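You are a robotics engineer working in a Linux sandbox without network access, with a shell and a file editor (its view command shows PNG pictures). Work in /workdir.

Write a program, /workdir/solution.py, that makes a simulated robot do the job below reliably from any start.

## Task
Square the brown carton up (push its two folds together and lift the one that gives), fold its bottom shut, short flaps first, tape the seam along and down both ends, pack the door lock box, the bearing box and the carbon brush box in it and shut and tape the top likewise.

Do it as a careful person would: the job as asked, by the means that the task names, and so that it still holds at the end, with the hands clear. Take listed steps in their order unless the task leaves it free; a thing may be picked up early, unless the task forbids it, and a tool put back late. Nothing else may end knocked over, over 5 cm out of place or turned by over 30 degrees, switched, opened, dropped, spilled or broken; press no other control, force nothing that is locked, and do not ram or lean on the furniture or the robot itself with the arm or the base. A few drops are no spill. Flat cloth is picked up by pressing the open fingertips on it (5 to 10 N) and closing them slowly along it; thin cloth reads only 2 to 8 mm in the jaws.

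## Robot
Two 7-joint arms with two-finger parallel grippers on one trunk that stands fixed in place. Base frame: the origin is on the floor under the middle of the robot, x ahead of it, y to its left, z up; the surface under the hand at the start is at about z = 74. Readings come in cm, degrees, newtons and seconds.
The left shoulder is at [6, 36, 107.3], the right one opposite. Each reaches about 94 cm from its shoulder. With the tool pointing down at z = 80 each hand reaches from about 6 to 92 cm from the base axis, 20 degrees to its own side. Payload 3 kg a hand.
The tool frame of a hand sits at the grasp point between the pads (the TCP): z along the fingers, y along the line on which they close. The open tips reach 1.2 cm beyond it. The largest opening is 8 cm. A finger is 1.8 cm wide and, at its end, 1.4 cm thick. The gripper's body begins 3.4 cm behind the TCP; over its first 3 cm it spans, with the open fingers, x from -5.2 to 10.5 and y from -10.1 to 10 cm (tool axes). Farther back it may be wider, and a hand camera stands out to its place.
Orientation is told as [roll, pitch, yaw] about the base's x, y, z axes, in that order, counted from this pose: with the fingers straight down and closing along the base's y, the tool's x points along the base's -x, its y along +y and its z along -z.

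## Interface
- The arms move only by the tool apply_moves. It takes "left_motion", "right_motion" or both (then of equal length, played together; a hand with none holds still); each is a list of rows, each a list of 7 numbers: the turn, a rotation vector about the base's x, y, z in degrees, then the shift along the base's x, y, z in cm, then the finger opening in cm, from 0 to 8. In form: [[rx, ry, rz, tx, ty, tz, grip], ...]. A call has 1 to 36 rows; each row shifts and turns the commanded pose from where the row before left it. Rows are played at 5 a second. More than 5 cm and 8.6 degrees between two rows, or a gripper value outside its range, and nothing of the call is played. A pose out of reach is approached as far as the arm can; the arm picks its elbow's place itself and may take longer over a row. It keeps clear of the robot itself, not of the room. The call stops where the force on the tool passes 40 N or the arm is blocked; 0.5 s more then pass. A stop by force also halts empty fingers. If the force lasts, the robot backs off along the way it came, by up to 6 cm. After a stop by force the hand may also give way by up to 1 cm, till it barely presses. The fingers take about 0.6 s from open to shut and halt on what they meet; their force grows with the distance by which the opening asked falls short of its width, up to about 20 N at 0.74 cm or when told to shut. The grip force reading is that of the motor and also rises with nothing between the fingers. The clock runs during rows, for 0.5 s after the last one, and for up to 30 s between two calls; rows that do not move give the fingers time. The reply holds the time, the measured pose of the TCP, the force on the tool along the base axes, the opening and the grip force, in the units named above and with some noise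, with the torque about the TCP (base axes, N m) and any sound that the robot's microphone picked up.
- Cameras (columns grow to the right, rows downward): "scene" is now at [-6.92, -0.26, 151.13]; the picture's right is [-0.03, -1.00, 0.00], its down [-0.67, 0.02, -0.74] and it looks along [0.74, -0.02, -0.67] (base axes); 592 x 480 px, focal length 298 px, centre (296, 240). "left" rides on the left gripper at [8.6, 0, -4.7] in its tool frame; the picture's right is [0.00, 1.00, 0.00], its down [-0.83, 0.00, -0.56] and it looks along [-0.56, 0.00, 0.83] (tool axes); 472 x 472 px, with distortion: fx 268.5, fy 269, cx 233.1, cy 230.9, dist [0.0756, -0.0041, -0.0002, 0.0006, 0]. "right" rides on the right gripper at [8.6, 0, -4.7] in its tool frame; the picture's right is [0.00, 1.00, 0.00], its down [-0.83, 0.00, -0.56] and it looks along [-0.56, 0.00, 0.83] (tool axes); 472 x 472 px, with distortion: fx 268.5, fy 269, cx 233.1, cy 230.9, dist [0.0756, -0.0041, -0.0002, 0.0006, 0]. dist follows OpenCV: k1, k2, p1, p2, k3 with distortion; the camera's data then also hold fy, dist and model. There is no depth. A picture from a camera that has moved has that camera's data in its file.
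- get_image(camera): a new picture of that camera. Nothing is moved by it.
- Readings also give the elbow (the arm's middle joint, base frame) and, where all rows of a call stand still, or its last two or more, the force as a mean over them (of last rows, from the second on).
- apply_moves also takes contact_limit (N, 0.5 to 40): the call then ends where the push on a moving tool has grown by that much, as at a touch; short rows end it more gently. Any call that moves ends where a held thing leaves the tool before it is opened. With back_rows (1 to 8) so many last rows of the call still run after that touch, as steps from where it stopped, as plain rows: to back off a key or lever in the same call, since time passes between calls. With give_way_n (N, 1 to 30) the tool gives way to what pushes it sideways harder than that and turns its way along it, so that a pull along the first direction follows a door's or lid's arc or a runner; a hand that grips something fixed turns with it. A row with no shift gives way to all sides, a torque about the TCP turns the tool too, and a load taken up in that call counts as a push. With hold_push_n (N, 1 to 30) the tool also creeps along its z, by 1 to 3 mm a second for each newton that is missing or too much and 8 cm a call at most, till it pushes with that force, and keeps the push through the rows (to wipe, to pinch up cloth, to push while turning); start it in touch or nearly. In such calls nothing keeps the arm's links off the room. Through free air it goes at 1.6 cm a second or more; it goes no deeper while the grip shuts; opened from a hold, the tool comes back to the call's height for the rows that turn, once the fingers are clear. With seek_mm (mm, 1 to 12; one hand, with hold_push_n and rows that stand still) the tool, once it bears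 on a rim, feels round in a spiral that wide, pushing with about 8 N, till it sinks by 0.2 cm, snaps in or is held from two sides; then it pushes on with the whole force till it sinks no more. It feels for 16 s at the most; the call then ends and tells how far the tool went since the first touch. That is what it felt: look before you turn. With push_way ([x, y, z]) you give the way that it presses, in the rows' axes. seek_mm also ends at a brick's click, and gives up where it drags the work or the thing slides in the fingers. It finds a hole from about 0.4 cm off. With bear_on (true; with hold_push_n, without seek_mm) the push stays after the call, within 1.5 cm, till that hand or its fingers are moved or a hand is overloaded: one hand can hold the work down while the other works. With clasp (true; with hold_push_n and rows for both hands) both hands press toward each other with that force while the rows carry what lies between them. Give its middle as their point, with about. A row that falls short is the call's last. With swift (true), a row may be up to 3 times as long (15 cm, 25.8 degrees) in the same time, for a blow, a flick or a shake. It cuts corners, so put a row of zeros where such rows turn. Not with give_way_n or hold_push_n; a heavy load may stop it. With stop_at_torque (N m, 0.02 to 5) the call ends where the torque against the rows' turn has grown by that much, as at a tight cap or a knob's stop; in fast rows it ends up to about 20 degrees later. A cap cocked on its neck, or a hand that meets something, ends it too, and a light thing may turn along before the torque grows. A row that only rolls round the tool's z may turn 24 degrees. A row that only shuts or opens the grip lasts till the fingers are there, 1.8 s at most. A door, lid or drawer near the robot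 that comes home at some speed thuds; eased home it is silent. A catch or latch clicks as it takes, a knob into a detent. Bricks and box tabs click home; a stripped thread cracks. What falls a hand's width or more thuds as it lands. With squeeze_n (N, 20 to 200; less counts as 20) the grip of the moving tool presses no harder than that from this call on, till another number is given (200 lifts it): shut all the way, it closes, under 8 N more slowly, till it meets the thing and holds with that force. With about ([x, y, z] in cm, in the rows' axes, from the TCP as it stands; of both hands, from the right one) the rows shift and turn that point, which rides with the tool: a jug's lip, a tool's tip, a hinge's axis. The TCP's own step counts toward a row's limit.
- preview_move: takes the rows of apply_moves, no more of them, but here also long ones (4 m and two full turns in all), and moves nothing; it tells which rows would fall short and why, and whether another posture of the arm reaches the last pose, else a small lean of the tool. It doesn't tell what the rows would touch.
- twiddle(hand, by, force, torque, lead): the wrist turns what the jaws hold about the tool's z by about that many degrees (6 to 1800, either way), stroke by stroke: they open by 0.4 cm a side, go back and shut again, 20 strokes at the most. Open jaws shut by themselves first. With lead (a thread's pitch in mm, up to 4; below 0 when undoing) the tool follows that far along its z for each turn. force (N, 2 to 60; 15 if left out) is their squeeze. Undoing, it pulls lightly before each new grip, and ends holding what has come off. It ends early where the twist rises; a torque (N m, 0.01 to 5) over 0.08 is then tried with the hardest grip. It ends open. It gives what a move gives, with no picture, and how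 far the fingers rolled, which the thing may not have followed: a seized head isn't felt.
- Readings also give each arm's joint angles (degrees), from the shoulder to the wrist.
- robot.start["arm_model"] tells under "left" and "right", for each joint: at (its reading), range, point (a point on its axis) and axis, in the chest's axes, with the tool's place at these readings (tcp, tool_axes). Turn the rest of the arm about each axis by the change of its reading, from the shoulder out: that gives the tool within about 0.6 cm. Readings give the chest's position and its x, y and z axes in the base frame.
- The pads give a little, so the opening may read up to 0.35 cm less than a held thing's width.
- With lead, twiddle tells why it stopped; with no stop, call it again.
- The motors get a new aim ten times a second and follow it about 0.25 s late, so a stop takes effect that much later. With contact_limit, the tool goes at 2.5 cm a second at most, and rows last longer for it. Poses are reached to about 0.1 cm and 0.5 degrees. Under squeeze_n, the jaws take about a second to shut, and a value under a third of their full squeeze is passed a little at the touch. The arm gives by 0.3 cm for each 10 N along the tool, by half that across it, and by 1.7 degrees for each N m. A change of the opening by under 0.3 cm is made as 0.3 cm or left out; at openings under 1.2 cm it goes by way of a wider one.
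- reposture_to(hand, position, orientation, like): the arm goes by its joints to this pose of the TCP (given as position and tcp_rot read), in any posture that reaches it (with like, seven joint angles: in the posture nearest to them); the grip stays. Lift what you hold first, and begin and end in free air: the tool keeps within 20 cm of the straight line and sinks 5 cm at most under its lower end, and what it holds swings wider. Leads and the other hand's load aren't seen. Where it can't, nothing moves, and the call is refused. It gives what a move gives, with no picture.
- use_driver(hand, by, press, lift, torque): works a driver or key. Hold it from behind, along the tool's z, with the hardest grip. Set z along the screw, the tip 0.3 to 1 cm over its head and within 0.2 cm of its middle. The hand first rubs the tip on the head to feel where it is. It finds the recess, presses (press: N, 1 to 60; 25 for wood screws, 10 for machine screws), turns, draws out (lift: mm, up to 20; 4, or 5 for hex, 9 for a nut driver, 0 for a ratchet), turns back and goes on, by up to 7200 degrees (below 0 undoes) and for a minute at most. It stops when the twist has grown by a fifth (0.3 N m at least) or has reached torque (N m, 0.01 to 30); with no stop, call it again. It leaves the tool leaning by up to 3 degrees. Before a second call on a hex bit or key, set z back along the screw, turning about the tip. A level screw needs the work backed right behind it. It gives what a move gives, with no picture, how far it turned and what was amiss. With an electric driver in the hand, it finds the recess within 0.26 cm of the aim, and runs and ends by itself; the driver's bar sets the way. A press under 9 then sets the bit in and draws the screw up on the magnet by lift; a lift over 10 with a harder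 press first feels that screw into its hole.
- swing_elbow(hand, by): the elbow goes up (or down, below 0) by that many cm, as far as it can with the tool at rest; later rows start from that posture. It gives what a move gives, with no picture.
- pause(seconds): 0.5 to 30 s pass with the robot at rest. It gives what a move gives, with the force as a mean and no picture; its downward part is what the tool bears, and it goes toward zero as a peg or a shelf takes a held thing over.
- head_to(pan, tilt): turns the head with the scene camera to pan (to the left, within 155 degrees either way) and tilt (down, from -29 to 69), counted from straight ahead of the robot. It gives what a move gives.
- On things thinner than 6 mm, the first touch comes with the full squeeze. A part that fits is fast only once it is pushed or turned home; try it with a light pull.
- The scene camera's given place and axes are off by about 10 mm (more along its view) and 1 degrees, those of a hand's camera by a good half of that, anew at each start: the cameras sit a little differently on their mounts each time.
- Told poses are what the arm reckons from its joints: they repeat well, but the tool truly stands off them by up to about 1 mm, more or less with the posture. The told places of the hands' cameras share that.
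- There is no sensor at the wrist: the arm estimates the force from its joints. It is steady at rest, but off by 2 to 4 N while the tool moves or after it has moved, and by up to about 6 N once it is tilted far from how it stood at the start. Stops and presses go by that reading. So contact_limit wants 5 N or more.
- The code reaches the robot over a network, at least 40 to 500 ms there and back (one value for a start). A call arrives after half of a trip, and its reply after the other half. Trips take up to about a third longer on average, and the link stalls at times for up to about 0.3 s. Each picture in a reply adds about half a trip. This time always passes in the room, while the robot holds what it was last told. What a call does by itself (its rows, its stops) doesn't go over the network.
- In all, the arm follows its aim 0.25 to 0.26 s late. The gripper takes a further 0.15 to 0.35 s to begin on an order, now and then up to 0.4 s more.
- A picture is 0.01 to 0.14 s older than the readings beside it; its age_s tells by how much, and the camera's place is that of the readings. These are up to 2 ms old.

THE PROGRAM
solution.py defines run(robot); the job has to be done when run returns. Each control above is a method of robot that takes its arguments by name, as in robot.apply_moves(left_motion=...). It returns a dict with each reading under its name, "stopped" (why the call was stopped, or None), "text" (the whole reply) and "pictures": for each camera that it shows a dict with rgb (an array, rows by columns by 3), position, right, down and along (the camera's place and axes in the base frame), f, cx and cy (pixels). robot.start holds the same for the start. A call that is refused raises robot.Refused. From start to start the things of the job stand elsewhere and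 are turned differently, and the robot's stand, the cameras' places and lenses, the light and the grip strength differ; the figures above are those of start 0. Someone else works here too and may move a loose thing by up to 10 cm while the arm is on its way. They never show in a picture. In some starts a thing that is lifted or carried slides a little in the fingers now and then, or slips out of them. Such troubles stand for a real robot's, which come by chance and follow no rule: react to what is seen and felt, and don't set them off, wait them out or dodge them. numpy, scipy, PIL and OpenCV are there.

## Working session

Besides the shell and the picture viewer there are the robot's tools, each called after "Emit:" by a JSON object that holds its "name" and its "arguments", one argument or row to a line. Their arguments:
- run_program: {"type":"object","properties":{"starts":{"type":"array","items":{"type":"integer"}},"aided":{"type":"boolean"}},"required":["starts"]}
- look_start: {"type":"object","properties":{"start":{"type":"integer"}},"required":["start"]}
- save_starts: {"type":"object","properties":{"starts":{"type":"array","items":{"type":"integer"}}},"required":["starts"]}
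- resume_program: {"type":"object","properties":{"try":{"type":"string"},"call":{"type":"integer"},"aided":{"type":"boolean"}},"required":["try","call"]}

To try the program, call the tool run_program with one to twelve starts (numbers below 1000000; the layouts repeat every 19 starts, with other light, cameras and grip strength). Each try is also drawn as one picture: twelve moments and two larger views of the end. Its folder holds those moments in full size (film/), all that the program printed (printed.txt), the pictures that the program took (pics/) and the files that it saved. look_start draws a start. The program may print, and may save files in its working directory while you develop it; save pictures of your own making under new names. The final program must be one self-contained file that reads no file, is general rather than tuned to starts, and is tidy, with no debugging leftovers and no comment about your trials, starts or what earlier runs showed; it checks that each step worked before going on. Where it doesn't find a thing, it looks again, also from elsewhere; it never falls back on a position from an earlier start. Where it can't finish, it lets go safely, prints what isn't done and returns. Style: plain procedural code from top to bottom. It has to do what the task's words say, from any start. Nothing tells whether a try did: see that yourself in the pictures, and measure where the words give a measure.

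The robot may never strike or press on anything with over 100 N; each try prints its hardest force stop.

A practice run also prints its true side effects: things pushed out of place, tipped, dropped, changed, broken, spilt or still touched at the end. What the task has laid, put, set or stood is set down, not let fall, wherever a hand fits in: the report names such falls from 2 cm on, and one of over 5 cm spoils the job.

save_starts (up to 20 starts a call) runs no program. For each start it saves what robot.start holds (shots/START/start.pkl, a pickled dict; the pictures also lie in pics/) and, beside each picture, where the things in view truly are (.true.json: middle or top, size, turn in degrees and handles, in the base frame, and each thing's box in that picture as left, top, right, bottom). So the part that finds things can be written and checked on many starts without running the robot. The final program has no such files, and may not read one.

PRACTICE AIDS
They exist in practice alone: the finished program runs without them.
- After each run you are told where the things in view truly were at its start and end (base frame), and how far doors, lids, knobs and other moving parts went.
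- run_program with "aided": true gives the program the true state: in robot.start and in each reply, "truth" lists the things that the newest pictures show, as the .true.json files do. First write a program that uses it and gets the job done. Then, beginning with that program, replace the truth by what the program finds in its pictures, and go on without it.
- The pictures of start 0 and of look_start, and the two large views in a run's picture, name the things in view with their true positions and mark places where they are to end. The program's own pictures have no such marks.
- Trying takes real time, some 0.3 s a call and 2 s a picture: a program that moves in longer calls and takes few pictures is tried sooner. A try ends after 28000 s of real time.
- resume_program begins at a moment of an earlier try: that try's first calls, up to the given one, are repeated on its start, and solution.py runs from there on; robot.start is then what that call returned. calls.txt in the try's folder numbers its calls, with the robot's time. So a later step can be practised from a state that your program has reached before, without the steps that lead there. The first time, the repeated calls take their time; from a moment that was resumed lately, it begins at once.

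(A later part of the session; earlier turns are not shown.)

```bash
cd /workdir/dev; cat p/v2.py
```

```text
# ---------------------------------------------------------------- finding things

def survey():
    """Look over the table from several sides, find all things and choose the spot to work on."""
    shapes = {'carton': flat_shape(), 'tape gun': gun_shape(), **{name: box_shape(size) for name, size in BOXES.items()}}
    areas = {'carton': (SIDE, site_at(72, -15, 0), 18, 50), 'tape gun': (['right'], site_at(76, -55, 10), 20, 55),
             **{name: (['left'], site_at(73, 14, 0), 26, 90) for name in BOXES}}
    for wider in (0, 8, 16):
        views = []
        for heading, distance, lean in ((-55, 42, 15), (-15, 34, 25), (45, 42, 15), (-5, 52, 5)):
            travel(*[gaze([74, 25 * side - 15 + side * wider / 2, TABLE], heading, distance, lean) for side in (1, -1)], height=98)
            views += [picture(hand) for hand in SIDE]
        state['mount'] = {hand: np.zeros(6) for hand in SIDE}
        state['table tint'] = {hand: table_tint([view for view in views if view['hand'] == hand]) for hand in SIDE}
        views_of = {name: [view for view in views if view['hand'] in area[0]][-4:] for name, area in areas.items()}
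        sites = {name: search(views_of[name], name, shapes[name], middle, shift + wider, spin + 2 * wider)
                 for name, (_, middle, shift, spin) in areas.items()}
        sites = {name: locate(views_of[name], name, lambda: shapes[name], site, 0, 0)[0] for name, site in sites.items()}
        calibrate(views, [(name, shapes[name], site) for name, site in sites.items()])
        found = {name: max((locate([view], name, lambda: shapes[name], site, 0, 0) for view in views_of[name]), key=lambda fit: fit[1])
                 for name, site in sites.items()}
        missing = [name for name, fit in found.items() if fit[1] < 0.6]
        if not missing:
            break
    else:
        raise Trouble('not found: ' + ', '.join(missing))
    elbows_up(*SIDE)
    state['edge'], state['left edge'] = table_edges(views)
    state['carton'], state['gun'] = found['carton'][0], found['tape gun'][0]
    state['on table'] = {name: (found[name][0], size) for name, size in BOXES.items()}
    state['on table']['carton'] = ((point_on(state['carton'], [0, -7, 0]), state['carton'][1]), (24.3, 34))
    beside_gun = point_on(state['gun'], [[7, 9.5, 0], [-12, 2, 0], [19, -2, 0]])[:, 1].max() + 33
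    state['spot'] = site_at(np.clip(70, state['edge'] + 10, state['edge'] + 12.5),
                            max(beside_gun, min(-6, state['left edge'] - 44)), 0)


def on_table(points, margin):
    return points[:, 0].min() > state['edge'] + margin and points[:, 1].max() < state['left edge'] - margin


def find(hand, name, shapes, guess, distance, spin):
    """Look at a thing where it was last. If it is not seen there, look from farther off and from other sides.

    Gives its site and which of the shapes it has, the first being the likeliest.
    """
    for aside, farther in ((0, 0), (0, 6), (-30, 12), (30, 12), (0, 18)):
        middle = point_on(guess, shapes[0].mean(axis=(0, 1)))
        travel(**{hand: gaze_from_shoulder(hand, middle, distance + farther, aside)}, height=distance + 64)
        views = [picture(hand)]
        fits = [locate(views, name, lambda: shape, guess, 13 + farther, spin) for shape in shapes]
        best = max(range(len(shapes)), key=lambda k: fits[k][1] + 0.06 * (k == 0))
        site, share, _ = fits[best]
        if share > 0.68 and apart(site, guess) < 12:
            return site, best
        if share > 0.45:
            guess = site
    raise Trouble('the %s is not to be seen' % name)


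def still_at(hand, name, shape, site, least=0.5):
    """A last look from where the hand hovers. A site that was doubted and then found again is trusted."""
    found, share, _ = locate([picture(hand)], name, lambda: shape, site, 0, 0)
    doubted = state.pop('doubted', BASE)
    if (share > least and apart(found, site) < 0.8) or apart(doubted, site) < 0.4:
        return True
    state['doubted'] = site
    return False


def find_box(name):
    """Its site and its size as it lies, on whichever face that is."""
    site, size = state['on table'][name]
    sizes = [(*sorted(np.delete(size, up), reverse=True), size[up]) for up in (2, 1, 0)]
    site, which = find('left', name, [box_shape(size) for size in sizes], site, 28, 90)
    state['on table'][name] = site, sizes[which]
    return state['on table'][name]


def find_gun():
    """Its site and whether it lies with the hub up."""
    (place, yaw), which = find('right', 'tape gun', [gun_shape(True), gun_shape(False)], state['gun'], 34, 180)
    state['gun'] = place, wrap(yaw)
    return state['gun'], which == 0


def find_flat():
    state['carton'], _ = find('right', 'carton', [flat_shape()], state['carton'], 42, 40)
    return state['carton']


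def find_carton(*forms, hands=SIDE, least=0.7):
    """Find the squared carton and tell which form it has: its rim, the leans of its short and long flaps, its turn."""
    def fit(rim, short, long, turn):
        site, share, gives = locate(views, 'carton', lambda *gives: carton_shape(rim, np.add([short, short, long, long], gives[:4]), turn, gives[4]),
                                    state['carton'], 12, 15 + farther, (6, 6, 6, 6, 3))
        return share - max(0, np.abs(gives).max() - 12) / 50, site

    for heading, farther in ((55, 0), (40, 5), (70, 10)):
        middle = state['carton'][0] + Z * (max(forms[0][0], 84) - 4)
        travel(**{hand: gaze(middle, -heading * SIDE[hand], 45 + farther, 12) for hand in hands})
        elbows_up(*hands)
        views = state['views'] = [picture(hand) for hand in hands]
        (score, site), form = max(((fit(*form), form) for form in forms), key=lambda pair: pair[0][0])
        if score > least:
            state['carton'], state['form'] = site, form
            return form
    raise Trouble('the carton is not seen in the shape that it should have')


def box_is_packed(name, site):
    view = picture('left')
    mouth = point_on(site, [[[a * SHORT, b * LONG, TOP_RIM] for a, b in ((1, 1), (1, -1), (-1, -1), (-1, 1))]])
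    return (likeness(view, name) * cover(view, mouth))[:FINGER_ROW].sum() > 600


def held_pixels(hand, name):
    """Where a held thing shows in the hand's picture. The gun's handle is so near that it is partly black."""
    view = picture(hand)
    if name in BOXES:
        return likeness(view, name) > 0.5
    red = view['tint'][..., 0] - state['table tint'][hand][0] > 0.5
    return (red | (view['rgb'].max(axis=2) < 25))[:FINGER_ROW]


def has_slid(hand, name):
    now, before = held_pixels(hand, name), state['as gripped']
    print('  seat', name, before.mean().round(3), ((now & before).sum() / (now | before).sum()).round(3))
    return (now & before).sum() < (0.75 if name in BOXES else 0.9) * (now | before).sum()


def tape_holds(rim):
    """Whether the carton is shut, with tape on both sides of the seam all along and down the near end."""
    travel(right=gaze([-LONG, 0, rim - 3], 10, 24, 32), site=state['carton'], height=rim + 12)
    end_view = picture('right')
    find_carton((rim, 90, 90, ALONG), (rim, 88, 38, ALONG))
    site, views = state['carton'], state['views'] + [end_view]
    line = [[x, 0, rim + 0.2] for x in range(-9, 10, 2)] + [[-LONG - 0.2, 0, rim - depth] for depth in (1, 2, 3)]
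    on, beside = (point_on(site, [line + Y * y, line - Y * y]) for y in (0.9, 4.5))
    contrasts = np.nan_to_num([np.linalg.norm(tint_at(view, on) - tint_at(view, beside), axis=2) for view in views])
    print('tape', np.round(contrasts.max(axis=0).min(axis=0) * 100))
    return contrasts.max(axis=0).min() > 0.18
```

```bash
cd /workdir/dev; sed -n 1,345p p/c_steps.py
```

```text
# ---------------------------------------------------------------- the boxes

def lift(hand, name, held):
    """Lift a gripped thing a little and tell whether it still sits as it was gripped. If not, it is let go."""
    state['as gripped'] = held_pixels(hand, name)
    try:
        go(**{hand: [raised(held, 4.5)]}, step=1)
        if not has_slid(hand, name):
            return True
        print('the %s slid in the fingers' % name)
        set_down(hand, held)
    except Slipped:
        print('the %s slipped from the fingers' % name)
        let_go(hand)
    return False


def box_grips(box, obstacles):
    """Upright grips on a box, the best first."""
    site, size = box
    grips = []
    for quarter in range(4):
        length, across = (size[0], size[1]) if quarter % 2 == 0 else (size[1], size[0])
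        yaw = wrap(site[1] + 90 * quarter)
        if across > 6 or not -125 <= yaw <= 85:
            continue
        for shift in (0, -0.2 * length, 0.2 * length):
            for opening in (min(8, across + 2.6), across + 1.2):
                point = point_on((site[0], yaw), [shift, 0, max(TABLE + 1.7, TABLE + size[2] - 1.2)])
                fingers = point_on((point, yaw), [[x, side * (opening / 2 + y), 0]
                                                  for x in (-0.9, 0.9) for y in (0, 1, 2) for side in (-1, 1)])
                room = min([1.0] + [gap_to(fingers, *other) for other in obstacles])
                cost = abs(yaw + 20) / 400 + abs(shift) / 8 - opening / 6 - room
                if stretch('left', point) <= REACH:
                    grips.append((cost, pose(point, upright(yaw), opening)))
    return [target for _, target in sorted(grips, key=lambda pair: pair[0])]


def end_grips(box, obstacles):
    """Leaning grips on one end of a long box; once the tool is upright, the other end hangs low."""
    site, size = box
    grips = []
    for opening in (size[1] + 2.4, size[1] + 1.4):
        for yaw in (wrap(site[1]), wrap(site[1] + 180)):
            point = point_on((site[0], yaw), [size[0] / 2 - 1.6, 0, TABLE + size[2] - 0.6])
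            rotation = upright(yaw, -22)
            fingers = point_on((point, yaw), [[x, side * (opening / 2 + y), 0] for x in (-1, 2) for y in (0, 2) for side in (-1, 1)])
            clear = all(gap_to(fingers, *other) > 0.2 for other in obstacles)
            if size[0] > 9 and clear and -135 <= yaw <= 90 and stretch('left', point - 22 * rotation[:, 2]) <= REACH - 2:
                grips.append(pose(point, rotation, opening))
    return grips


def others(name):
    return [thing for other, thing in state['on table'].items() if other != name]


def slide(hand, press, site, goal):
    """Press the fingertips on a light thing at a pose on its site and slide it to another site."""
    go(**{hand: [raised(press, 1.0)]}, site=site, step=2)
    go(**{hand: [raised(press, -0.6)]}, site=site, step=0.2, contact_limit=6)
    press = raised(press, state[hand][0][2] - press[0][2])
    go(**{hand: [pose_on(between(site, goal, share), press) for share in np.linspace(0, 1, 9)]},
       step=1.2, turn=3, hold_push_n=7)
    go(**{hand: [raised(state[hand], 5)]}, step=2)


def draw_box_near(name):
    site, size = state['on table'][name]
    heading = np.degrees(np.arctan2(site[0][1] - 36, site[0][0] - 6))
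    start = (site[0], heading)
    far = max(2, stretch('left', site[0]) - (REACH - 3))
    goals = [(site[0] - rotz(heading + aside) @ X * far / cos(aside), heading) for aside in (0, -25, 25, -45, 45)]
    goal = max(goals, key=lambda goal: min([2.0] + [gap_to(footprint((goal[0], site[1]), size), *other)
                                                    for other in others(name)]))
    press = pose([0, 0, TABLE + size[2]], upright(0, 30), 1.0, (0.9, 0, 1.2))
    travel(left=raised(press, 5), site=start, height=90)
    slide('left', press, start, goal)
    state['on table'][name] = ((goal[0], site[1]), size)


def take_box(name, *kinds):
    """Take a box by the first kind of grip that it offers, and lift it a little. Gives the grip."""
    for _ in range(10):
        site, size = find_box(name)
        grips = [target for grips_of in kinds for target in grips_of((site, size), others(name))]
        if not grips:
            draw_box_near(name)
            continue
        target = grips[0]
        travel(left=raised(target, 8), height=88)
        if not still_at('left', name, box_shape(size), site):
            continue
        go(left=[raised(target, 3)])
        if go(left=[target], step=0.5, contact_limit=12):
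            go(left=[raised(target, 8)])
            continue
        grip('left', 0)
        if min(abs(width('left') - side) for side in size[:2]) > 0.7:
            go(left=[target] * 3 + [raised(target, 8)])
        elif lift('left', name, opened(target, 0)):
            return opened(target, 0)
    raise Trouble('the %s could not be gripped' % name)


def lost_box(name):
    """It is to be looked for under the hand."""
    print('the %s slipped from the fingers' % name)
    site, size = state['on table'][name]
    state['on table'][name] = (site_at(*state['left'][0][:2], site[1]), size)
    let_go('left')


def out_of_the_way(site, size):
    corners = footprint(site, size)
    local = (corners - state['spot'][0]) @ rotz(state['spot'][1])
    return local[:, 1].min() >= 29 or local[:, 0].min() >= 23


def parking_site(name):
    """A free place near the table's front edge, beside the room that the hands need at the carton."""
    size = state['on table'][name][1]
    best = None
    for x in np.arange(-8, 24, 1.0):
        for y in np.arange(31, 48, 1.0):
            for yaw in (0, 90):
                site = (point_on(state['spot'], [x, y, 0]), state['spot'][1] + yaw)
                corners = footprint(site, size)
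                if stretch('left', site[0]) > REACH - 2 or not out_of_the_way(site, size) or not on_table(corners, 1.5):
                    continue
                room = min([4.2] + [gap_to(corners, *other) for other in others(name)])
                cost = x + 0.2 * y + yaw / 90 - 20 * room
                if room > 0.8 and (best is None or cost < best[0]):
                    best = cost, site
    if best is None:
        raise Trouble('there is no room to put the %s aside' % name)
    return best[1]


def put_aside(name):
    for _ in range(4):
        goal = parking_site(name)
        held = take_box(name, box_grips)
        site, size = state['on table'][name]
        yaw = np.degrees(np.arctan2(-held[1][1, 0], -held[1][0, 0]))
        swing = min((goal[1] - site[1] + 180 * k for k in range(-2, 3)), key=lambda swing: abs(yaw + swing + 30))
        local = (held[0] - site[0], held[1], 0)
        way = [pose_on(between((site[0], 0), (goal[0], swing), share), local) for share in np.linspace(0, 1, 4)]
        try:
            go(left=[raised(point, 4.7) for point in way], step=3)
            if width('left') < 1:
                raise Slipped()
            set_down('left', raised(way[-1], -0.1))
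            state['on table'][name] = (goal, size)
            return
        except Slipped:
            lost_box(name)
    raise Trouble('the %s could not be put aside' % name)


def make_room():
    names = sorted(BOXES, key=lambda name: -state['on table'][name][0][0][1])
    names.sort(key=lambda name: stretch('left', state['on table'][name][0][0]) > REACH - 0.5)
    for name in names:
        if not out_of_the_way(*state['on table'][name]):
            put_aside(name)
    travel(left=rest_pose('left'), height=95)


def lower_into_carton(name, held):
    """Set the held box on the pile in the middle, or beside it where the pile would get too high."""
    site, size = state['on table'][name]
    by_its_end, hanging = held[1][2, 2] > -0.99, held[0][2] - TABLE
    ahead = 2.4 if by_its_end else 0.9 - (held[0] - site[0]) @ held[1][:, 0]
    for aside, lowest in ((0, 80.35 if by_its_end else 80.45), (5.4, 81.2), (-5.4, 81.2)):
        target = pose([ahead, aside, lowest], upright(), 0)
        travel(left=raised(target, 3.5 + hanging), site=state['carton'], height=94 + hanging)
        if width('left') < 1:
            raise Slipped()
        go(left=[target], site=state['carton'], step=0.3, contact_limit=8)
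        if by_its_end or state['left'][0][2] - hanging + size[2] < TOP_RIM:
            break
    let_go('left', 96.5 - state['left'][0][2])


def pack(name):
    for _ in range(4):
        held = take_box(name, end_grips, box_grips)
        try:
            lower_into_carton(name, held)
        except Slipped:
            lost_box(name)
            travel(left=pose([1, 0, 96.5], upright(), 8), site=state['carton'], height=97)
        if box_is_packed(name, state['carton']):
            del state['on table'][name]
            return
    raise Trouble('the %s is not in the carton' % name)


# ---------------------------------------------------------------- squaring the carton up

def bring_flat_carton():
    """Slide the flat carton to the working spot. Its site lies under the middle of its lower wall."""
    middle = np.array([0, -7.0, 0])
    for _ in range(6):
        flat = find_flat()
        if np.abs(flat[0] - state['spot'][0]).max() < 2 and abs(flat[1] - state['spot'][1]) < 7:
            return flat
        start = (point_on(flat, middle), flat[1])
        goal = (point_on(state['spot'], middle), state['spot'][1])
        press = pose([-1, 0, TABLE + 1.0], upright(), 8, (0, 0, 1.2))
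        travel(right=raised(press, 5), site=start, height=95)
        slide('right', press, start, goal)
        state['carton'] = state['spot']
    raise Trouble('the flat carton could not be brought into reach')


def open_flat_carton(flat):
    # Squeeze the two folds together; the right one gives and is led up along its arc.
    rotation = axes([0, -sin(4), -cos(4)], Y)

    def squeeze(inward, fold, height):
        return (pose([0, 10 - inward, TABLE + 0.3], rotation, 0, (-0.9, 0, 1.2)),
                pose([0, -fold + inward, TABLE + height], rotation, 0, (0.9, 0, 1.2)))

    def arc(angle, inward):
        return squeeze(inward, 10 + 14 * cos(angle), 14 * sin(angle) - 0.3)

    wide = squeeze(-1.5, 24, 0.2)
    travel(raised(wide[0], 6), raised(wide[1], 6), flat, height=95)
    if not still_at('left', 'carton', flat_shape(), flat, 0.2):
        raise Trouble('the flat carton has moved')
    go_both([wide], flat, step=1.2)
    go_both([squeeze(0, 24, 0.2)], flat, step=0.4)
    go_both([squeeze(0.2 * i, 24, 0.2 + 0.15 * i) for i in range(1, 9) for _ in range(2)], flat)
    note('squeezed')
    go_both([arc(*step) for step in ((10, 0.9), (15, 0.6), (20, 0.45), (30, 0.35), (40, 0.3), (50, 0.3))], flat, step=0.5)
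    note('lifted')
    go(right=[arc(angle, 0)[1] for angle in (40, 30, 20)] + [squeeze(0, 26, 4)[1]], site=flat, step=1)
    go_both([squeeze(-2, 24, 4), (raised(squeeze(-3, 24, 4)[0], 14), raised(squeeze(-3, 24, 4)[1], 10))], flat)
    note('released')

    # With the left hand as a stop, the right one rolls the walls on and past square, since they spring back.
    def stop(y, height=0.3):
        return pose([0, y, TABLE + height], axes([0, -cos(40), -sin(40)], Z), 0, (-0.9, 0, 1.2))

    def roll(angle, lift, back=0.0):
        fold = 10 + 14 * cos(angle) + BOARD * sin(angle)
        point = [0, -fold + 5.4 - back, TABLE + 0.7 + 14 * sin(angle) + lift]
        return pose(point, axes([0, sin(20), -cos(20)], -X), 4.5, (0, 2.25, 1.2))

    go([pose_on(BASE, (raised(stop(13), 14)[0], upright(), 0)), stop(13, 10)],
       [raised(roll(20, 0, 3), 10), raised(roll(20, 0, 3), 6)], flat)
    go([stop(12.3), stop(10.8)], [roll(20, 0.4, 2.5), roll(20, 0.2, 1.2)], flat, step=1)
    go(right=[roll(20, 0.2)] + [roll(angle, np.interp(angle, [60, 70, 80], [0.1, -0.1, -0.5])) for angle in range(30, 81, 10)]
       + [roll(83, -1.4)], site=flat, step=0.7)
    note('80')
    go(left=[stop(14, 3), stop(22, 22)], site=flat)
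    note('alone')
    go(right=[roll(90, -1.4), roll(100, -1.3)], site=flat, step=0.7)
    note('100')
    go(right=[roll(110, -1.0), roll(120, -0.7), roll(128, -0.5), roll(134, -0.5)], site=flat, step=0.7)
    note('over')
    go(right=[roll(angle, -0.3) for angle in (130, 120, 110, 100, 90)] + [roll(90, 3, 1.5), roll(90, 8, 3)], site=flat, step=0.9)


# ---------------------------------------------------------------- turning the carton

def clasp(point, half, roll):
    """Both hands on the walls that face sideways, that far from a point and rolled about the line between them."""
    up = turn_about(Y, roll) @ Z
    return [pose(point + side * half * Y, axes(-side * cos(25) * Y - sin(25) * up, up), 6, (0.9, 0, 1.2))
            for side in (1, -1)]


def tip_over(site, half, point, roll, ahead, beyond, height):
    """Take the carton between both hands at a point and tip it away from the robot by a quarter turn.

    It is set down that far ahead of the working spot, with the hands that far beyond its middle and at that height.
    """
    point, half = np.array(point, float), half + BOARD / 2
    goal = (point_on(state['spot'], X * (ahead + beyond)), state['spot'][1])
    tight = half - 0.5
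    travel(*clasp(point + Z * 10, half + 3.5, roll), site)
    go_both([clasp(point, half + 2.5, roll), clasp(point, half + 0.8, roll)], site, step=2.5)
    go_both([clasp(point, tight, roll)], site, step=0.3)
    note('clasped')
    go_both([clasp(point * [1, 1, 0] + Z * 92, tight, roll)], site, step=1.5)
    go_both([[pose_on(between(site, goal, share), hand) for hand in clasp(point * [1 - share, 1, 0] + Z * 92, tight, roll + 90 * share)]
             for share in np.linspace(0, 1, 19)[1:]], BASE, turn=5.5)
    state['carton'] = (point_on(state['spot'], X * ahead), state['spot'][1])
    go_both([clasp(Z * (height + 1), tight, roll + 90)], goal, step=1.5)
    go_both([clasp(Z * height, tight, roll + 90), clasp(Z * height, half + 0.8, roll + 90)], goal, step=0.4)
    go_both([clasp(Z * height, half + 2.5, roll + 90), clasp(Z * (height + 10), half + 3.5, roll + 90),
             clasp(Z * SAFE - X * 5, half + 7, -45)], goal)


def centre(site, rim):
    """Take the carton between both hands and slide it back to the working spot."""
    def at(gap, up=0.0):
        return clasp(Z * (rim - 3.5 + up), SHORT + BOARD / 2 + gap, 0)

    travel(*at(3.5, 10), site)
    go_both([at(2.5), at(0.8)], site, step=2.5)
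    go_both([at(-0.5)], site, step=0.3)
    go_both([[pose_on(between(site, state['spot'], share), hand) for hand in at(-0.5)] for share in (0.5, 1)], BASE, step=0.6, turn=2)
    go_both([at(2.5), at(3.5, 10)], state['spot'], step=1.5)
    state['carton'] = state['spot']


def spin(site, half, rim, flare, spot):
    """Pinch the near flap and turn the carton on the table until that flap is on the right."""
    def pinch(opening, back=0.0, angle=0.4 * flare):
        along = turn_about(Y, 0.4 * flare) @ Z
        point = -X * half + Z * rim + turn_about(Y, angle) @ Z * 5.5
        return pose(point + along * back, axes(-along, -Y), opening)

    goal = (spot[0], spot[1] + 90)
    travel(rest_pose('left'), pose_on(site, pinch(5, 7, flare)))
    go(right=[pinch(5, 0, flare), pinch(5)], site=site, step=1.5)
    grip('right', 0)
    if width('right') < 0.1:
        go(right=[pinch(5)] * 3 + [pinch(5, 7)], site=site)
        raise Trouble('the flap was not caught')
    go(right=[raised(pose_on(between(site, goal, share), pinch(0)), 0.1) for share in np.linspace(0, 1, 19)[1:]], turn=5)
    go(right=[pinch(5)] * 3 + [pinch(5, 7)], site=goal)
    state['carton'] = spot


# ---------------------------------------------------------------- the flaps

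def on_flaps(half, hinge, angle, radius, lean, up=0.0, gap=0.9):
    """Each hand with its inner finger at the flap on its side, which leans inward by angle."""
    poses = []
    for side in (1, -1):
        out = Y * side
        along, face = Z * cos(angle) - out * sin(angle), out * cos(angle) + Z * sin(angle)
        point = out * half + Z * (hinge + up) + along * radius + face * gap
        poses.append(pose(point, axes(-Z * cos(lean) - out * sin(lean), -X), 8, (0, -side * 4.7, 0.5)))
    return poses


def raise_flaps(site, half, hinge):
```

```bash
cd /workdir/dev; sed -n 346,700p p/c_steps.py
```

```text
    """Reach under the two flared flaps at the sides and bend them in until they spring back to upright."""
    def at(angle, radius=4.3, up=0.0):
        return clasp(Z * (hinge + radius * cos(angle) + up), half + 0.2 - radius * sin(angle), 0)

    travel(*at(-85, 9, 10), site)
    go_both([at(-85, 9), at(-75, 6)], site, step=2)
    go_both([at(angle) for angle in range(-65, 46, 10)], site, step=1)
    note('raised')
    go_both([at(20), at(-10), at(-40, 6), at(-40, 6, 10)], site, step=1.5)


def fold_short_flaps(site, rim):
    """Fold them far into the carton, so that they spring back to level."""
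    def at(angle, up=0.0):
        radius = np.interp(angle, [-50, 0, 90, 170], [6.5, 4, 3, 3.2])
        return on_flaps(LONG, rim - BOARD, angle, radius, np.interp(angle, [-50, 0, 100, 160], [35, 20, 20, 0]), up)

    travel(*at(-30, 8), site)
    go_both([at(-30)], site, step=2)
    go_both([at(angle) for angle in range(-20, 171, 10)], site, step=1)
    note('short in')
    go_both([at(angle) for angle in range(160, 70, -10)] + [at(60, 12)], site, step=1.5)


def fold_long_flaps(site, rim):
    """Crease them level; they spring back half way."""
    def at(angle, up=0.0):
        return on_flaps(SHORT, rim, angle, np.interp(angle, [-50, 0, 90], [6.5, 5, 3.5]), 35, up)

    travel(*at(-30, 9), site)
    go_both([at(-30)], site, step=2)
    go_both([at(angle) for angle in [*range(-20, 81, 10), 88]], site, step=1)
    note('long in')
    go_both([at(60), at(30), at(0), at(0, 10)], site, step=1.5)


def bend_flaps_out(site, half, hinge):
    def at(angle, up=0.0, gap=-0.9):
        return on_flaps(half, hinge, angle, 4.8, 20, up, gap)

    travel(*at(12, 9, -1.2), site)
    go_both([at(12, 0, -1.2)], site, step=2)
    go_both([at(angle) for angle in range(0, -101, -10)], site, step=1.2)
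    go_both([at(-80), at(-60), at(-40), at(-25), at(-25, 9)], site, step=1.5)


def straddle(rim, height):
    """The left hand over the near end of the seam, one fingertip on each long flap."""
    return pose([-6.5, 0, rim + 0.2 + height], upright(0, 40), 7, (0.9, 0, 1.2))


# ---------------------------------------------------------------- the tape

def gun_grip(gun, back=0.0):
    """The grip on the gun's handle, that far behind the roll."""
    return pose_on(gun, pose([-back, 0, TABLE + 1.9], upright(0, GUN_LEAN - 1), 5))


def grip_gun(target):
    go(right=[raised(target, 3)])
    if not go(right=[target], step=0.5, contact_limit=12):
        grip('right', 0)
        wait(0.5)
        if 1.8 < width('right') < 2.7:
            return True
    let_go('right')
    return False


def drag_gun(gun, goal):
    """Slide the gun over the table by the end of its handle."""
    travel(right=raised(gun_grip(gun, 9), 9), height=96)
    if grip_gun(gun_grip(gun, 9)):
        go(right=[opened(gun_grip(between(gun, goal, share), 9), 0) for share in (0.25, 0.5, 0.75, 1)], step=0.8, turn=3)
        let_go('right')
        state['gun'] = goal


def push_gun(gun, hub_up, goal):
    """Press on the roll and slide the gun to a point."""
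    roll = point_on(gun, [HUB[0], HUB[1] if hub_up else -1, 0])
    heading = np.degrees(np.arctan2(roll[1] + 36, roll[0] - 6))
    lean = np.interp(stretch('right', roll), [REACH - 4, REACH + 12], [10, 45])
    press = pose([0, 0, TABLE + 5.8], upright(0, lean), 1.0, (0.9, 0, 1.2))
    travel(right=raised(press, 6), site=(roll, heading))
    slide('right', press, (roll, heading), (roll + goal - gun[0], heading))
    state['gun'] = (goal, gun[1])


def lay_gun(gun, hub_up, goal):
    """Let the gun hang by the end of its handle, swing it forward and lay it on a site with the hub up."""
    def lowered(angle, lean):
        point = point_on(goal, [18.5 - 28 * cos(angle), 0, TABLE + 2.1 + 28 * sin(angle)])
        return pose(point, rotz(goal[1]) @ turn_about(Y, -lean) @ upright(last - goal[1]), 0)

    yaws = [(wrap(gun[1] + half), wrap(goal[1] + half + 180 * (not hub_up))) for half in (0, 180)]
    first, last = min(yaws, key=lambda pair: np.abs(np.add(pair, 12)).max())
    end = pose(point_on(gun, [-9.5, 0, TABLE + 2.1]), upright(first), 6)
    travel(right=raised(end, 9))
    if grip_gun(end):
        state['gun'] = goal
        top = np.array([state['spot'][0][0] + 2, goal[0][1] + 4, TABLE + 33])
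        grip('right', 0, 22)
        go(right=[pose(top, upright(first), 0)], step=1.2)
        note('hanging', 'scene')
        grip('right', 0)
        go(right=[pose(top, upright(yaw), 0) for yaw in np.linspace(first, last, 4)], turn=5)
        note('turned', 'scene')
        go(right=[raised(lowered(50, 50), 9), lowered(50, 50)], step=1.5, turn=4)
        note('swung', 'scene')
        go(right=[lowered(angle, angle) for angle in range(40, -1, -10)], step=1, turn=3)
        note('laid', 'scene')
        let_go('right')
        travel(right=rest_pose('right'))
        elbows_up('right', allowed=25)


def take_gun():
    """Grip the gun just behind its roll and lift it a little. Gives the grip."""
    for _ in range(8):
        gun, hub_up = find_gun()
        target = gun_grip(gun)
        wrist = target[0] - 22 * target[1][:, 2]
        far = stretch('right', wrist) - (REACH - 1)
        if not hub_up:
            raise Trouble('the tape gun lies upside down')
        if far > 0:
            state.setdefault('gun home', gun)
            drag_gun(gun, (gun[0] - unit([wrist[0] - 6, wrist[1] + 36, 0]) * (far + 2), gun[1]))
            continue
        travel(right=raised(target, 9), height=92)
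        if still_at('right', 'tape gun', gun_shape(), gun) and grip_gun(target):
            state.setdefault('gun home', gun)
            if lift('right', 'tape gun', opened(target, 0)):
                return opened(target, 0)
    raise Trouble('the tape gun could not be gripped')


def return_gun():
    """Bring the gun back to its place, however it lies."""
    home = state.setdefault('gun home', state['gun'])
    for _ in range(8):
        gun, hub_up = find_gun()
        end, askew = point_on(gun, [-9.5, 0, 0]), abs(gun[1] - home[1])
        if hub_up and apart(gun, home) < 2 and askew < 10:
            return
        if stretch('right', end) > REACH + 1.5 or end[1] > state['carton'][0][1] - 19:
            attempt(push_gun, gun, hub_up, np.array([max(72, state['edge'] + 12.7), -49, 0]))
        elif hub_up and askew < 50:
            attempt(drag_gun, gun, home)
        else:
            attempt(lay_gun, gun, hub_up, home)
    raise Trouble('the tape gun is not back in its place')


def tape_seam(site, rim, pressing):
    """Lay one strip up the far end, along the seam and down the near end, and cut it."""
    def at(x, z, slope, y=0.0):
        point, rotation, _ = pose([x, y, rim + 0.2 + z], axes(Y, [-cos(slope), 0, sin(slope)]), 0, roller)
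        return point, rotation @ upright().T @ upright(0, GUN_LEAN), 0

    def beside(height, y=5.8):
        return pose([-1, y, rim + 0.2 + height], axes([0, -cos(42), -sin(42)], Y), 8, (0.9, 0, 1.2))

    roller = ROLLER.copy()
    go(left=[pressing], step=0.6)
    go(right=[at(6, 6, 60, -25)], site=site)
    go(right=[at(12, 4, 80, -12), at(12.5, 3.5, 84)], site=site, step=3)
    if has_slid('right', 'tape gun'):
        raise Trouble('the tape gun slid in the fingers')
    for depth in (10.2, 9.5):
        go(right=[at(12.5, -4.8, 86)], site=site, step=2.5)
        go(right=[at(depth, -4.8, 86), at(depth, -3.3, 86)], site=site, step=0.5)
        if 'rip' in state['heard']:
            break
    else:
        raise Trouble('the tape did not stick')
    note('far wall')
    go(right=[at(depth - 0.3, -1.2, 83), at(10.3, 0.3, 80), at(10.3, 2.4, 78), at(9.8, 2.4, 78)], site=site, step=0.5, turn=2)
    go(right=[at(9.8, -1.5, 78)], site=site, step=0.15, contact_limit=7)
    above = state['right'][0][2] - at(9.8, 0, 78)[0][2]
    print('touch', above)
    roller[0] -= above - 0.95
    go(left=[pressing], step=0.6)
    go(right=[at(9.8, 0.5, 78), at(7, 0.5, 70), at(3, 0.5, 65)], site=site, step=0.5, turn=2)
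    note('third')

    go(left=[straddle(rim, 2), pose([-14, 4, rim + 4], upright(0, 32), 7), pose([-15, 17, rim + 7], upright(-20, 12), 8),
             pose([-6, 22, rim + 9], upright(-75, 25), 8), beside(6, 11), beside(2)], site=site)
    go(left=[beside(-1.0)], site=site, step=0.5)
    note('beside')
    go(right=[at(0, 0.5, 60), at(-6, 0.5, 54), at(-10.3, 0.5, 48), at(-11.5, 0.4, 44), at(-12.4, -0.2, 34), at(-12.4, -1.6, 22)],
       site=site, step=0.7, turn=3)
    note('corner')
    go(right=[at(-10.7, -1.6, 22)], site=site, step=0.5)
    note('in')
    go(right=[at(-10.4, -4.5, 22)], site=site, step=0.5)
    note('near wall')
    for slope in (46, 52, 58):
        go(right=[at(-10.8, -4.5, slope)], site=site, turn=4)
        if 'snap' in state['heard']:
            break
    note('cut')
    go(right=[at(-15, -4.5, 45)], site=site, step=1)
    go(right=[at(-15, 3, 45, -22)], site=site)
    go(left=[beside(3), beside(10, 14)], site=site)


def hold_shut(rim):
    """Press both long flaps level with the left hand. Gives the carton's site."""
    for _ in range(4):
        site = state['carton']
        travel(left=straddle(rim, 9), site=site)
        go(left=[straddle(rim, -1.0)], site=site, step=0.6)
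        try:
            find_carton((rim, 90, 90, ALONG), hands=['right'], least=0.5)
            if apart(state['carton'], site) < 1:
                return state['carton']
        except Trouble as trouble:
            print(trouble)
        go(left=[straddle(rim, 9)], site=site)
        find_carton((rim, 88, 38, ALONG), (rim, 90, 90, ALONG))
    raise Trouble('the flaps could not be held shut')


def use_gun(rim):
    """Hold the flaps shut, fetch the gun, tape the seam and set the gun down again."""
    site = hold_shut(rim)
    pressing = state['left']
    held = take_gun()
    drawn_back = pose([min(held[0][0], site[0][0] + 2), held[0][1], TABLE + 9], held[1], 0)
    try:
        go(right=[drawn_back], step=2.5)
        tape_seam(site, rim, pressing)
    except Slipped:
        state['gun'] = site_at(max(state['right'][0][0], site[0][0]), state['right'][0][1], 0)
        raise
    except Trouble as trouble:
        print(trouble)
        point, rotation, _ = raised(state['right'], 10)
        go(right=[(point, rotation, 0), (point - 22 * Y, rotation, 0)], step=2)
        go(left=[raised(state['left'], 10)])
        travel(left=rest_pose('left'))
    go(right=[drawn_back, raised(held, 4.5)], step=3)
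    set_down('right', held)


def tape_shut(rim):
    for _ in range(5):
        if apart(state['carton'], state['spot']) > 2 or abs(state['carton'][1]) > 6:
            reshape(state['form'], centre, rim)
        if not attempt(use_gun, rim):
            travel(left=rest_pose('left'))
            return_gun()
        if tape_holds(rim):
            return
    raise Trouble('the tape does not hold')


# ---------------------------------------------------------------- the job

def reshape(form, action, *arguments):
    """Work on the carton until it is seen to have a new form."""
    for _ in range(3):
        attempt(action, state['carton'], *arguments)
        if find_carton(form, state['form']) is form:
            return
    raise Trouble('the carton does not take the shape that it should')


def square_up():
    for _ in range(4):
        flat = bring_flat_carton()
        try:
            open_flat_carton(flat)
            find_carton((BOTTOM_RIM, 0, 0, turn_about(Y, -90) @ ACROSS))
            del state['on table']['carton']
            return
        except Trouble as trouble:
            print(trouble)
            back_off()
    raise Trouble('the carton could not be squared up')


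def stand_up():
    reshape((BOTTOM_RIM, 0, 0, ACROSS), tip_over, LONG, [0, 0, 84], -50, 0, 2.6, 86.15)


def fold_shut(rim, flare):
    if flare:
        reshape((rim, 8, flare, ACROSS), raise_flaps, LONG, rim - BOARD)
    reshape((rim, 88, flare, ACROSS), fold_short_flaps, rim)
    reshape((rim, 88, flare, ALONG), spin, SHORT, rim, flare, state['spot'])
    if flare:
        reshape((rim, 88, 0, ALONG), raise_flaps, SHORT, rim)
    reshape((rim, 88, 38, ALONG), fold_long_flaps, rim)


def turn_over():
    reshape((TOP_RIM, 0, 0, turn_about(Y, -90)), tip_over, SHORT, [0, 0, 86.1], -60, 2, 0, 84.3)
    reshape((TOP_RIM, 0, 0, ALONG), tip_over, SHORT, [-1, 0, 85.6], -70, 0, 1.3, 80.3)


def open_out():
    near = X * (state['edge'] + 9 - state['spot'][0][0])
    spots = [(state['spot'][0] + shift, 0.0) for shift in [*np.linspace(0 * X, near, 4), *np.linspace(near + Y, near + 6 * Y, 6)]]
    spot = next((spot for spot in spots if stretch('left', spot[0] + 2.4 * X) <= REACH), spots[-1])
    reshape((TOP_RIM, 0, FLARE, ALONG), bend_flaps_out, SHORT, TOP_RIM)
    reshape((TOP_RIM, 0, FLARE, ACROSS), spin, LONG, TOP_RIM - BOARD, 0, spot)
    reshape((TOP_RIM, FLARE, FLARE, ACROSS), bend_flaps_out, LONG, TOP_RIM - BOARD)


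def pack_boxes():
    travel(right=rest_pose('right'))
    for name in BOXES:
        pack(name)
    find_carton(state['form'])


STEPS = (('look over the table', survey, ()),
         ('make room', make_room, ()),
         ('square the carton up', square_up, ()),
         ('stand it bottom up', stand_up, ()),
         ('fold the bottom shut', fold_shut, (BOTTOM_RIM, 0)),
         ('tape the bottom', tape_shut, (BOTTOM_RIM,)),
         ('turn the carton over', turn_over, ()),
         ('bend the top flaps out', open_out, ()),
         ('pack the boxes', pack_boxes, ()),
         ('fold the top shut', fold_shut, (TOP_RIM, FLARE)),
         ('tape the top', tape_shut, (TOP_RIM,)),
         ('put the gun back', return_gun, ()))


def run(robot):
    state.update(robot=robot, reply=robot.start, left=(None, None, 8), right=(None, None, 8))
    state.update(left=measured('left'), right=measured('right'))
    for number, (_, step, arguments) in enumerate(STEPS):
        try:
            step(*arguments)
        except (Trouble, robot.Refused) as trouble:
            print('Stopped: %s. Not done: %s.' % (trouble, ', '.join(name for name, _, _ in STEPS[number:])))
            back_off()
            return
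    travel(rest_pose('left'), rest_pose('right'))
```

```bash
cd /workdir/dev; cat p/x3.py p/z_run.py p/d_check.py t15.py ed.py; ls ../runs | tail -20
```

```text
import random as _rnd
_go, _use_gun, _tape_shut = go, use_gun, tape_shut
_D = {'n': 0, 'at': None, 'tries': 0}
def tape_shut(rim):
    _D['tries'] = 0; _tape_shut(rim)
def use_gun(rim):
    _D['tries'] += 1
    _D.update(n=0, at=_rnd.SystemRandom().choice([1, 2, 2, 3, 3, 99]) if _D['tries'] == 1 else None)
    try: _use_gun(rim)
    finally: _D['at'] = None
def go(left=None, right=None, site=BASE, **kw):
    who = inspect.stack()[1].function
    if _D['at'] and right and who in ('use_gun', 'tape_seam'):
        _D['n'] += 1
        if _D['n'] == _D['at'] or (_D['at'] == 99 and who == 'use_gun' and _D['n'] > 3):
            f = _rnd.SystemRandom().uniform(0.55, 1) if _D['at'] == 99 else _rnd.SystemRandom().uniform(0.1, 1)
            a, b = state['right'], pose_on(site, right[0])
            R = Rotation.from_rotvec(Rotation.from_matrix(b[1] @ a[1].T).as_rotvec() * f).as_matrix() @ a[1]
            p = a[0] + (b[0] - a[0]) * f
            _go(right=[(p, R, 0), (p, R, 4), (p, R, 4), (p, R, 4), (p, R, 4)], **kw)
            wait(1.5); snap('scene', 'dropped'); g = state['T'].get('red tape gun')
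            print('CHECK drop', _D['at'], round(f, 2), np.round(p), g and (g['centre'], g['yaw'], g['tilt']))
            _D['at'] = None
            raise Slipped('the gun was dropped')
    return _go(left, right, site, **kw)
STEPS = tuple((n, tape_shut if f is _tape_shut else f, a) for n, f, a in STEPS)

import pickle as _pk, traceback as _tb
RESUME = %r
STOP = %r
_print = print
def print(*a):
    with open('debug.txt', 'a') as d: _print(*a, file=d)
    if str(a[0]).startswith(('NOT DONE', 'ALL DONE', 'the ', 'CHECK')): _print(*a)
class _Count:
    def __init__(self, robot): self._r = robot; self.n = 0; self.start = robot.start; self.Refused = robot.Refused
    def __getattr__(self, k):
        f = getattr(self._r, k)
        def call(*a, **kw):
            self.n += 1
            r = f(*a, **kw)
            if k != 'get_image' and 'time' in r:
                with open('debug.txt', 'a') as d: d.write('      c%%d %%s t%%.1f %%s %%s %%s\n' %% (self.n, k[:5], r['time'], ' '.join("| %%s %%s F%%s w%%s" %% (h[0], np.round(r[h + '_position'], 1).tolist(), np.round(r[h + '_wrist_force']).astype(int).tolist(), r[h + '_gripper_width']) for h in SIDE), r.get('heard') or '', r['stopped'] or ''))
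            return r
        return call
def run(robot):
    robot = _Count(robot)
    state.update(robot=robot, reply=robot.start, left=(None, None, 8), right=(None, None, 8))
    state.update(left=measured('left'), right=measured('right'))
    first = 0
    if RESUME:
        first, robot.n, saved = _pk.loads(RESUME)
        state.update(saved)
    for number, (name, step, arguments) in enumerate(STEPS):
        if number < first: continue
        with open('stages.pkl', 'ab') as f: _pk.dump((number, robot.n, {k: v for k, v in state.items() if k not in ('robot', 'reply', 'views', 'T')}), f)
        if number == STOP: return
        print('#', number, name, 'call', robot.n, 't', state['reply']['time'])
        try:
            step(*arguments)
        except Exception as trouble:
            print('NOT DONE:', name, '-', repr(trouble)[:200], '| line', [f.name + ':' + str(f.lineno) for f in _tb.extract_tb(trouble.__traceback__)][1:])
            note('trouble', 'scene')
            return
    travel(rest_pose('left'), rest_pose('right'))
    print('ALL DONE', state['reply']['time'])


# ---- dev logging
import pickle, sys, inspect
_picture, _locate = picture, locate
def snap(cam, tag, **meta):
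    r = state['robot'].get_image(camera=cam)
    T = state['T'] = {t['name'].replace('brown carton ', ''): t for t in r.get('truth', [])}
    pic = dict(r['pictures'][cam]); raw = dict(pic)
    pic['rgb'] = cv2.imencode('.png', pic['rgb'])[1]
    keep = {k: state.get(k) for k in ('carton', 'form', 'mount', 'table tint', 'gun', 'on table')}
    with open('log.pkl', 'ab') as f: pickle.dump(dict(tag=tag, cam=cam, pic=pic, truth=T, reply={k: v for k, v in state['reply'].items() if k not in ('pictures', 'text', 'truth')}, state=keep, **meta), f)
    return raw
def picture(hand):
    view = dict(snap(hand, ' '.join(f.function for f in inspect.stack()[1:4] if f.function != '<listcomp>')), hand=hand)
    logs = np.log(cv2.GaussianBlur(view['rgb'].astype(np.float32), (0, 0), 0.7) + 3)
    view['tint'] = logs[..., :2] - logs[..., 1:]
    view['T'] = state['T']
    return view
def flaps(T):
    return ' '.join(''.join(w[0] + w[1] * (w in ('back', 'bottom')) for w in k.split()) + '=%.0f' % t['now'] for k, t in sorted(T.items()) if 'now' in t)
def locate(views, colour, shape_of, guess, shift, spin, slack=()):
    site, share, x = _locate(views, colour, shape_of, guess, shift, spin, slack)
    T = {}
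    for v in views: T.update(v['T'])
    t = None; P = lambda k: np.array(T[k]['centre'])
    if colour in BOXES and colour in T: t = P(colour), T[colour]['yaw']
    if colour == 'tape gun' and 'red tape gun' in T: g = T['red tape gun']; t = np.array(g['handles'][0]) + rotz(g['yaw']) @ X * 5.8, g['yaw']
    if colour == 'carton' and 'brown carton' in T:
        if not len(slack): t = P('brown carton'), T['brown carton']['yaw']
        elif 'back wall' in T: t = (P('brown carton') + P('back wall')) / 2, T['brown carton']['yaw']
    who = inspect.stack()[1].function
    if who not in ('survey', '<genexpr>', '<dictcomp>') and share > 0.0:
        print('  see', who, colour, np.round(site[0][:2], 1), round(site[1], 1), 'share %.2f' % share, np.round(x).astype(int), 'moved', np.round(site[0] - guess[0], 1)[:2],
              'ERR' if t else '', *((np.round(site[0] - t[0], 2)[:2], round(wrap(site[1] - t[1], 90), 1)) if t else ()), flaps(T) if len(slack) else '')
    return site, share, x
def note(tag, cam=None):
    r = state['reply']
    print(tag, 't%.0f' % r['time'], *["| %s %s F%s w%s q%s" % (h[0], np.round(r[h + '_position'], 1).tolist(), np.round(r[h + '_wrist_force']).astype(int).tolist(), r[h + '_gripper_width'], np.round(r[h + '_joint angles']).astype(int).tolist()) for h in SIDE], state.get('heard'))
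    if cam:
        snap(cam, 'note ' + tag); g = state['T'].get('red tape gun'); print('   gun', g and (g['centre'], g['yaw'], g['tilt'], g['foot_top_z'], g['handles']))
_survey = survey
def survey():
    _survey(); print('spot', state['spot'], state['edge'], state['left edge'], state['on table'], state['gun'], state['mount'])
STEPS = (('look over the table', survey, ()),) + STEPS[1:]
import vt,sys; from vt import *
vt.load('a_head.py','v1.py'); globals().update(vars(vt))
ims=[]
for s in (101,102,60,103):
  E=[e for e in log('048_start%d'%s) if 'return_gun' in e['tag']][-5:]
  t=[e['truth'].get('red tape gun') for e in E if 'red tape gun' in e['truth']][-1]
  for k,e in enumerate(E):
    state.update(e['state']); v=view_of(e); g=site_at(*t['centre'][:2],t['yaw'])
    r=[locate([v],'tape',lambda:standing_roll_shape(p),g,12,180) for p in (50,-20)]
    b=int(r[1][1]>r[0][1]); print(s,[round(float(x[1]),2) for x in r],np.round(err(r[b][0],g),1))
    f=point_on(r[b][0],standing_roll_shape((50,-20)[b])); c=(project(v,f.mean(axis=(0,1)))*2).astype(int)
    if k in (0,2,3):
      for like in (None,likeness(v,'tape')):
        im=np.pad(draw(v,f,like),((200,200),(200,200),(0,0))); ims.append(im[c[1]+70:c[1]+330,c[0]+70:c[0]+330])
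sheet(ims,6,out='/tmp/a.png')
class F:
    def __init__(self,n): self.n='/workdir/dev/p/'+n; self.s=open(self.n).read()
    def rep(self,a,b):
        assert a in self.s,a
        self.s=self.s.replace(a,b); return self
    def cut(self,a,b,new):
        i=self.s.index(a); j=self.s.index(b,i) if b else len(self.s); self.s=self.s[:i]+new+self.s[j:]; return self
    def save(self): open(self.n,'w').write(self.s)
041_start52
041_start53
041_start54
042_start101
042_start102
042_start103
042_start104
043_start101
043_start102
044_start102
045_start102
046_start102
047_start101
047_start102
047_start104
047_start60
048_start101
048_start102
048_start103
048_start60
```

```bash
cd /workdir/dev; cat vt.py; python t15.py; grep -h "CHECK" ../runs/048_*/printed.txt ../runs/047_*/printed.txt
```

```text
# test harness: loads head + vision with a fake robot replaying logged pictures
import sys,numpy as np,cv2
from lg import log,sheet
from itertools import combinations
from scipy.ndimage import map_coordinates
FINGER_ROW=305; PRIOR=4
def load(*files):
    for f in files: exec(open('/workdir/dev/p/'+f).read(),globals())
class Fake:
    def get_image(self,camera): return {'pictures':{camera:self.e['pic']}}
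def view_of(e):
    state['robot']=f=Fake(); f.e=e; v=picture(e['cam']); v['e']=e; return v
import pickle
_C={}
def first(V):
    left=[v for v in V if v['hand']=='left']; right=[v for v in V if v['hand']=='right']
    th=[('carton',flat_shape(),locate(V[4:],'carton',flat_shape,site_at(72,-15,0),17,48)[0]),('tape gun',gun_shape(),locate(right,'tape gun',gun_shape,site_at(76,-55,10),19,55)[0])]
    return th+[(n,box_shape(BOXES[n]),locate(left,n,lambda:box_shape(BOXES[n]),site_at(73,14,0),26,90)[0]) for n in BOXES]
def setup(d,redo=False):
    L=log(d); V=[view_of(e) for e in L if e['tag']=='survey' and e['cam']!='scene']
    state['mount']={h:np.zeros(6) for h in SIDE}; state['table tint']={h:table_tint([v for v in V if v['hand']==h]) for h in SIDE}
    try: M=pickle.load(open('/workdir/dev/mounts.pkl','rb'))
    except Exception: M={}
    if d not in M or redo: state['places']=calibrate(V,first(V)); M[d]=state['mount']; pickle.dump(M,open('/workdir/dev/mounts.pkl','wb'))
    state['mount']=M[d]
    return L,V
def draw(v,faces,like=None):
    im=v['rgb'].copy() if like is None else np.dstack([(like*200).astype(np.uint8)]*3)
    im=cv2.resize(im,None,fx=2,fy=2,interpolation=cv2.INTER_CUBIC)
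    c,n,l=outline(v,faces)
    for p in project(v,edge_points(faces).reshape(-1,3)[c]): cv2.circle(im,tuple(np.round(p*2+0.5).astype(int).tolist()),1,(0,255,0),-1)
    return im
def as_box(t): return site_at(*t['centre'][:2], t['yaw'])
def as_gun(t): return (np.array([*t['handles'][0][:2], 0]) + rotz(t['yaw']) @ X * 5.8, t['yaw'])
def as_flat(t): return site_at(*t['centre'][:2], t['yaw'] + 90)
def err(s,t,p=360): return np.r_[(s[0]-t[0])[:2],wrap(s[1]-t[1],p)]
RUNS=['038_start%d'%s for s in (0,6,27,23,31,36)]
def carton_truth(T,shape):
    P=lambda k:np.array(T[k]['centre'])
    if 'brown carton' in T and 'back wall' in T: c=(P('brown carton')+P('back wall'))/2
    elif 'left wall' in T and 'right wall' in T: c=(P('left wall')+P('right wall'))/2
    else: return None
    if shape=='on end': d=P('brown carton')-P('back wall'); yaw=np.degrees(np.arctan2(d[1],d[0]))
    else: yaw=T['brown carton']['yaw'] if 'brown carton' in T else T['inside']['yaw']
    return site_at(c[0],c[1],wrap(yaw,90))
def form(shape,rim,lean):
    A=rotz(90); I=np.eye(3)
    return {'lying':(BOTTOM_RIM,0,0,turn_about(Y,-90)@A),'open':(rim,lean,lean,A),'short up':(rim,8,lean,A),'short in':(rim,88,lean,A),'spun':(rim,88,lean,I),
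      'roof':(rim,88,38,I),'shut':(rim,90,90,I),'on end':(TOP_RIM,0,0,turn_about(Y,-90)),'upright':(rim,0,0,I),'long out':(rim,0,FLARE,I),'long out spun':(rim,0,FLARE,A)}[shape]
def groups(L):
    out=[];prev=None
    for e in L:
        if e['tag']=='carton':
            if prev is not None and prev['tag']=='carton' and prev['reply']['time']==e['reply']['time']: out[-1].append(e)
            else: out.append([e])
        prev=e
    return out
101 [0.82, 0.35] [-4.  -0.4  0.8]
101 [0.85, 0.33] [-3.8 -0.3  0.8]
101 [0.52, 0.52] [ -8.2  -1.8 176.6]
101 [0.91, 0.43] [-3.7 -0.4  1.2]
101 [0.9, 0.45] [-3.5 -0.4  0.3]
102 [0.31, 0.52] [ -2.8   0.7 -11.2]
102 [0.37, 0.6] [ -2.8   0.9 -10.5]
102 [0.48, 0.68] [-1.7  1.1  0.1]
102 [0.47, 0.79] [-2.9  1.5 -9.9]
102 [0.48, 0.7] [-3.   2.1 -0.2]
60 [0.56, 0.57] [  10.2   -8.3 -174.7]
60 [0.53, 0.57] [   9.7   -7.4 -173.8]
60 [0.88, 0.6] [ 2.5 -3.  -0.8]
60 [0.56, 0.4] [ 2.  -2.9 -0.8]
60 [0.47, 0.68] [   9.5   -7.2 -173.2]
103 [0.45, 0.37] [ 3.3 -1.   5.3]
103 [0.44, 0.43] [ 3.3 -1.1  5.3]
103 [0.61, 0.75] [  11.8   -2.2 -178.1]
103 [0.43, 0.42] [ 3.6 -1.1  4.4]
103 [0.64, 0.86] [  13.6   -2.2 -176.9]
CHECK drop 2 0.34 [ 73. -47.  94.] ([61.5, -41.3, 76.9], -24.0, 0)
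CHECK drop 3 0.71 [ 80. -21. 107.] ([90.0, -21.7, 78.9], -177.0, 90)
CHECK drop 3 0.36 [ 68. -26. 114.] ([84.4, -27.1, 81.7], 155.0, 90)
CHECK drop 2 0.12 [ 66. -49.  87.] ([72.2, -50.5, 76.9], 11.0, 0)
CHECK drop 2 0.69 [ 64. -36. 100.] ([61.0, -22.8, 78.5], -19.0, 90)
CHECK drop 2 0.61 [ 65. -47. 102.] ([68.7, -45.5, 89.7], -12.0, 79)
CHECK drop 3 0.64 [ 79. -22. 114.] ([88.1, -41.8, 76.7], 168.0, 176)
CHECK drop 3 0.32 [ 68. -26. 114.] ([80.9, -18.0, 76.9], -171.0, 0)
CHECK drop 99 0.85 [ 62. -52.  87.] ([65.4, -54.5, 76.9], 14.0, 0)
CHECK drop 2 0.3 [ 65. -49.  90.] ([67.1, -47.9, 76.9], -21.0, 0)
CHECK drop 3 1.0 [ 77. -26. 114.] ([82.9, -42.6, 76.7], 151.0, 176)
```

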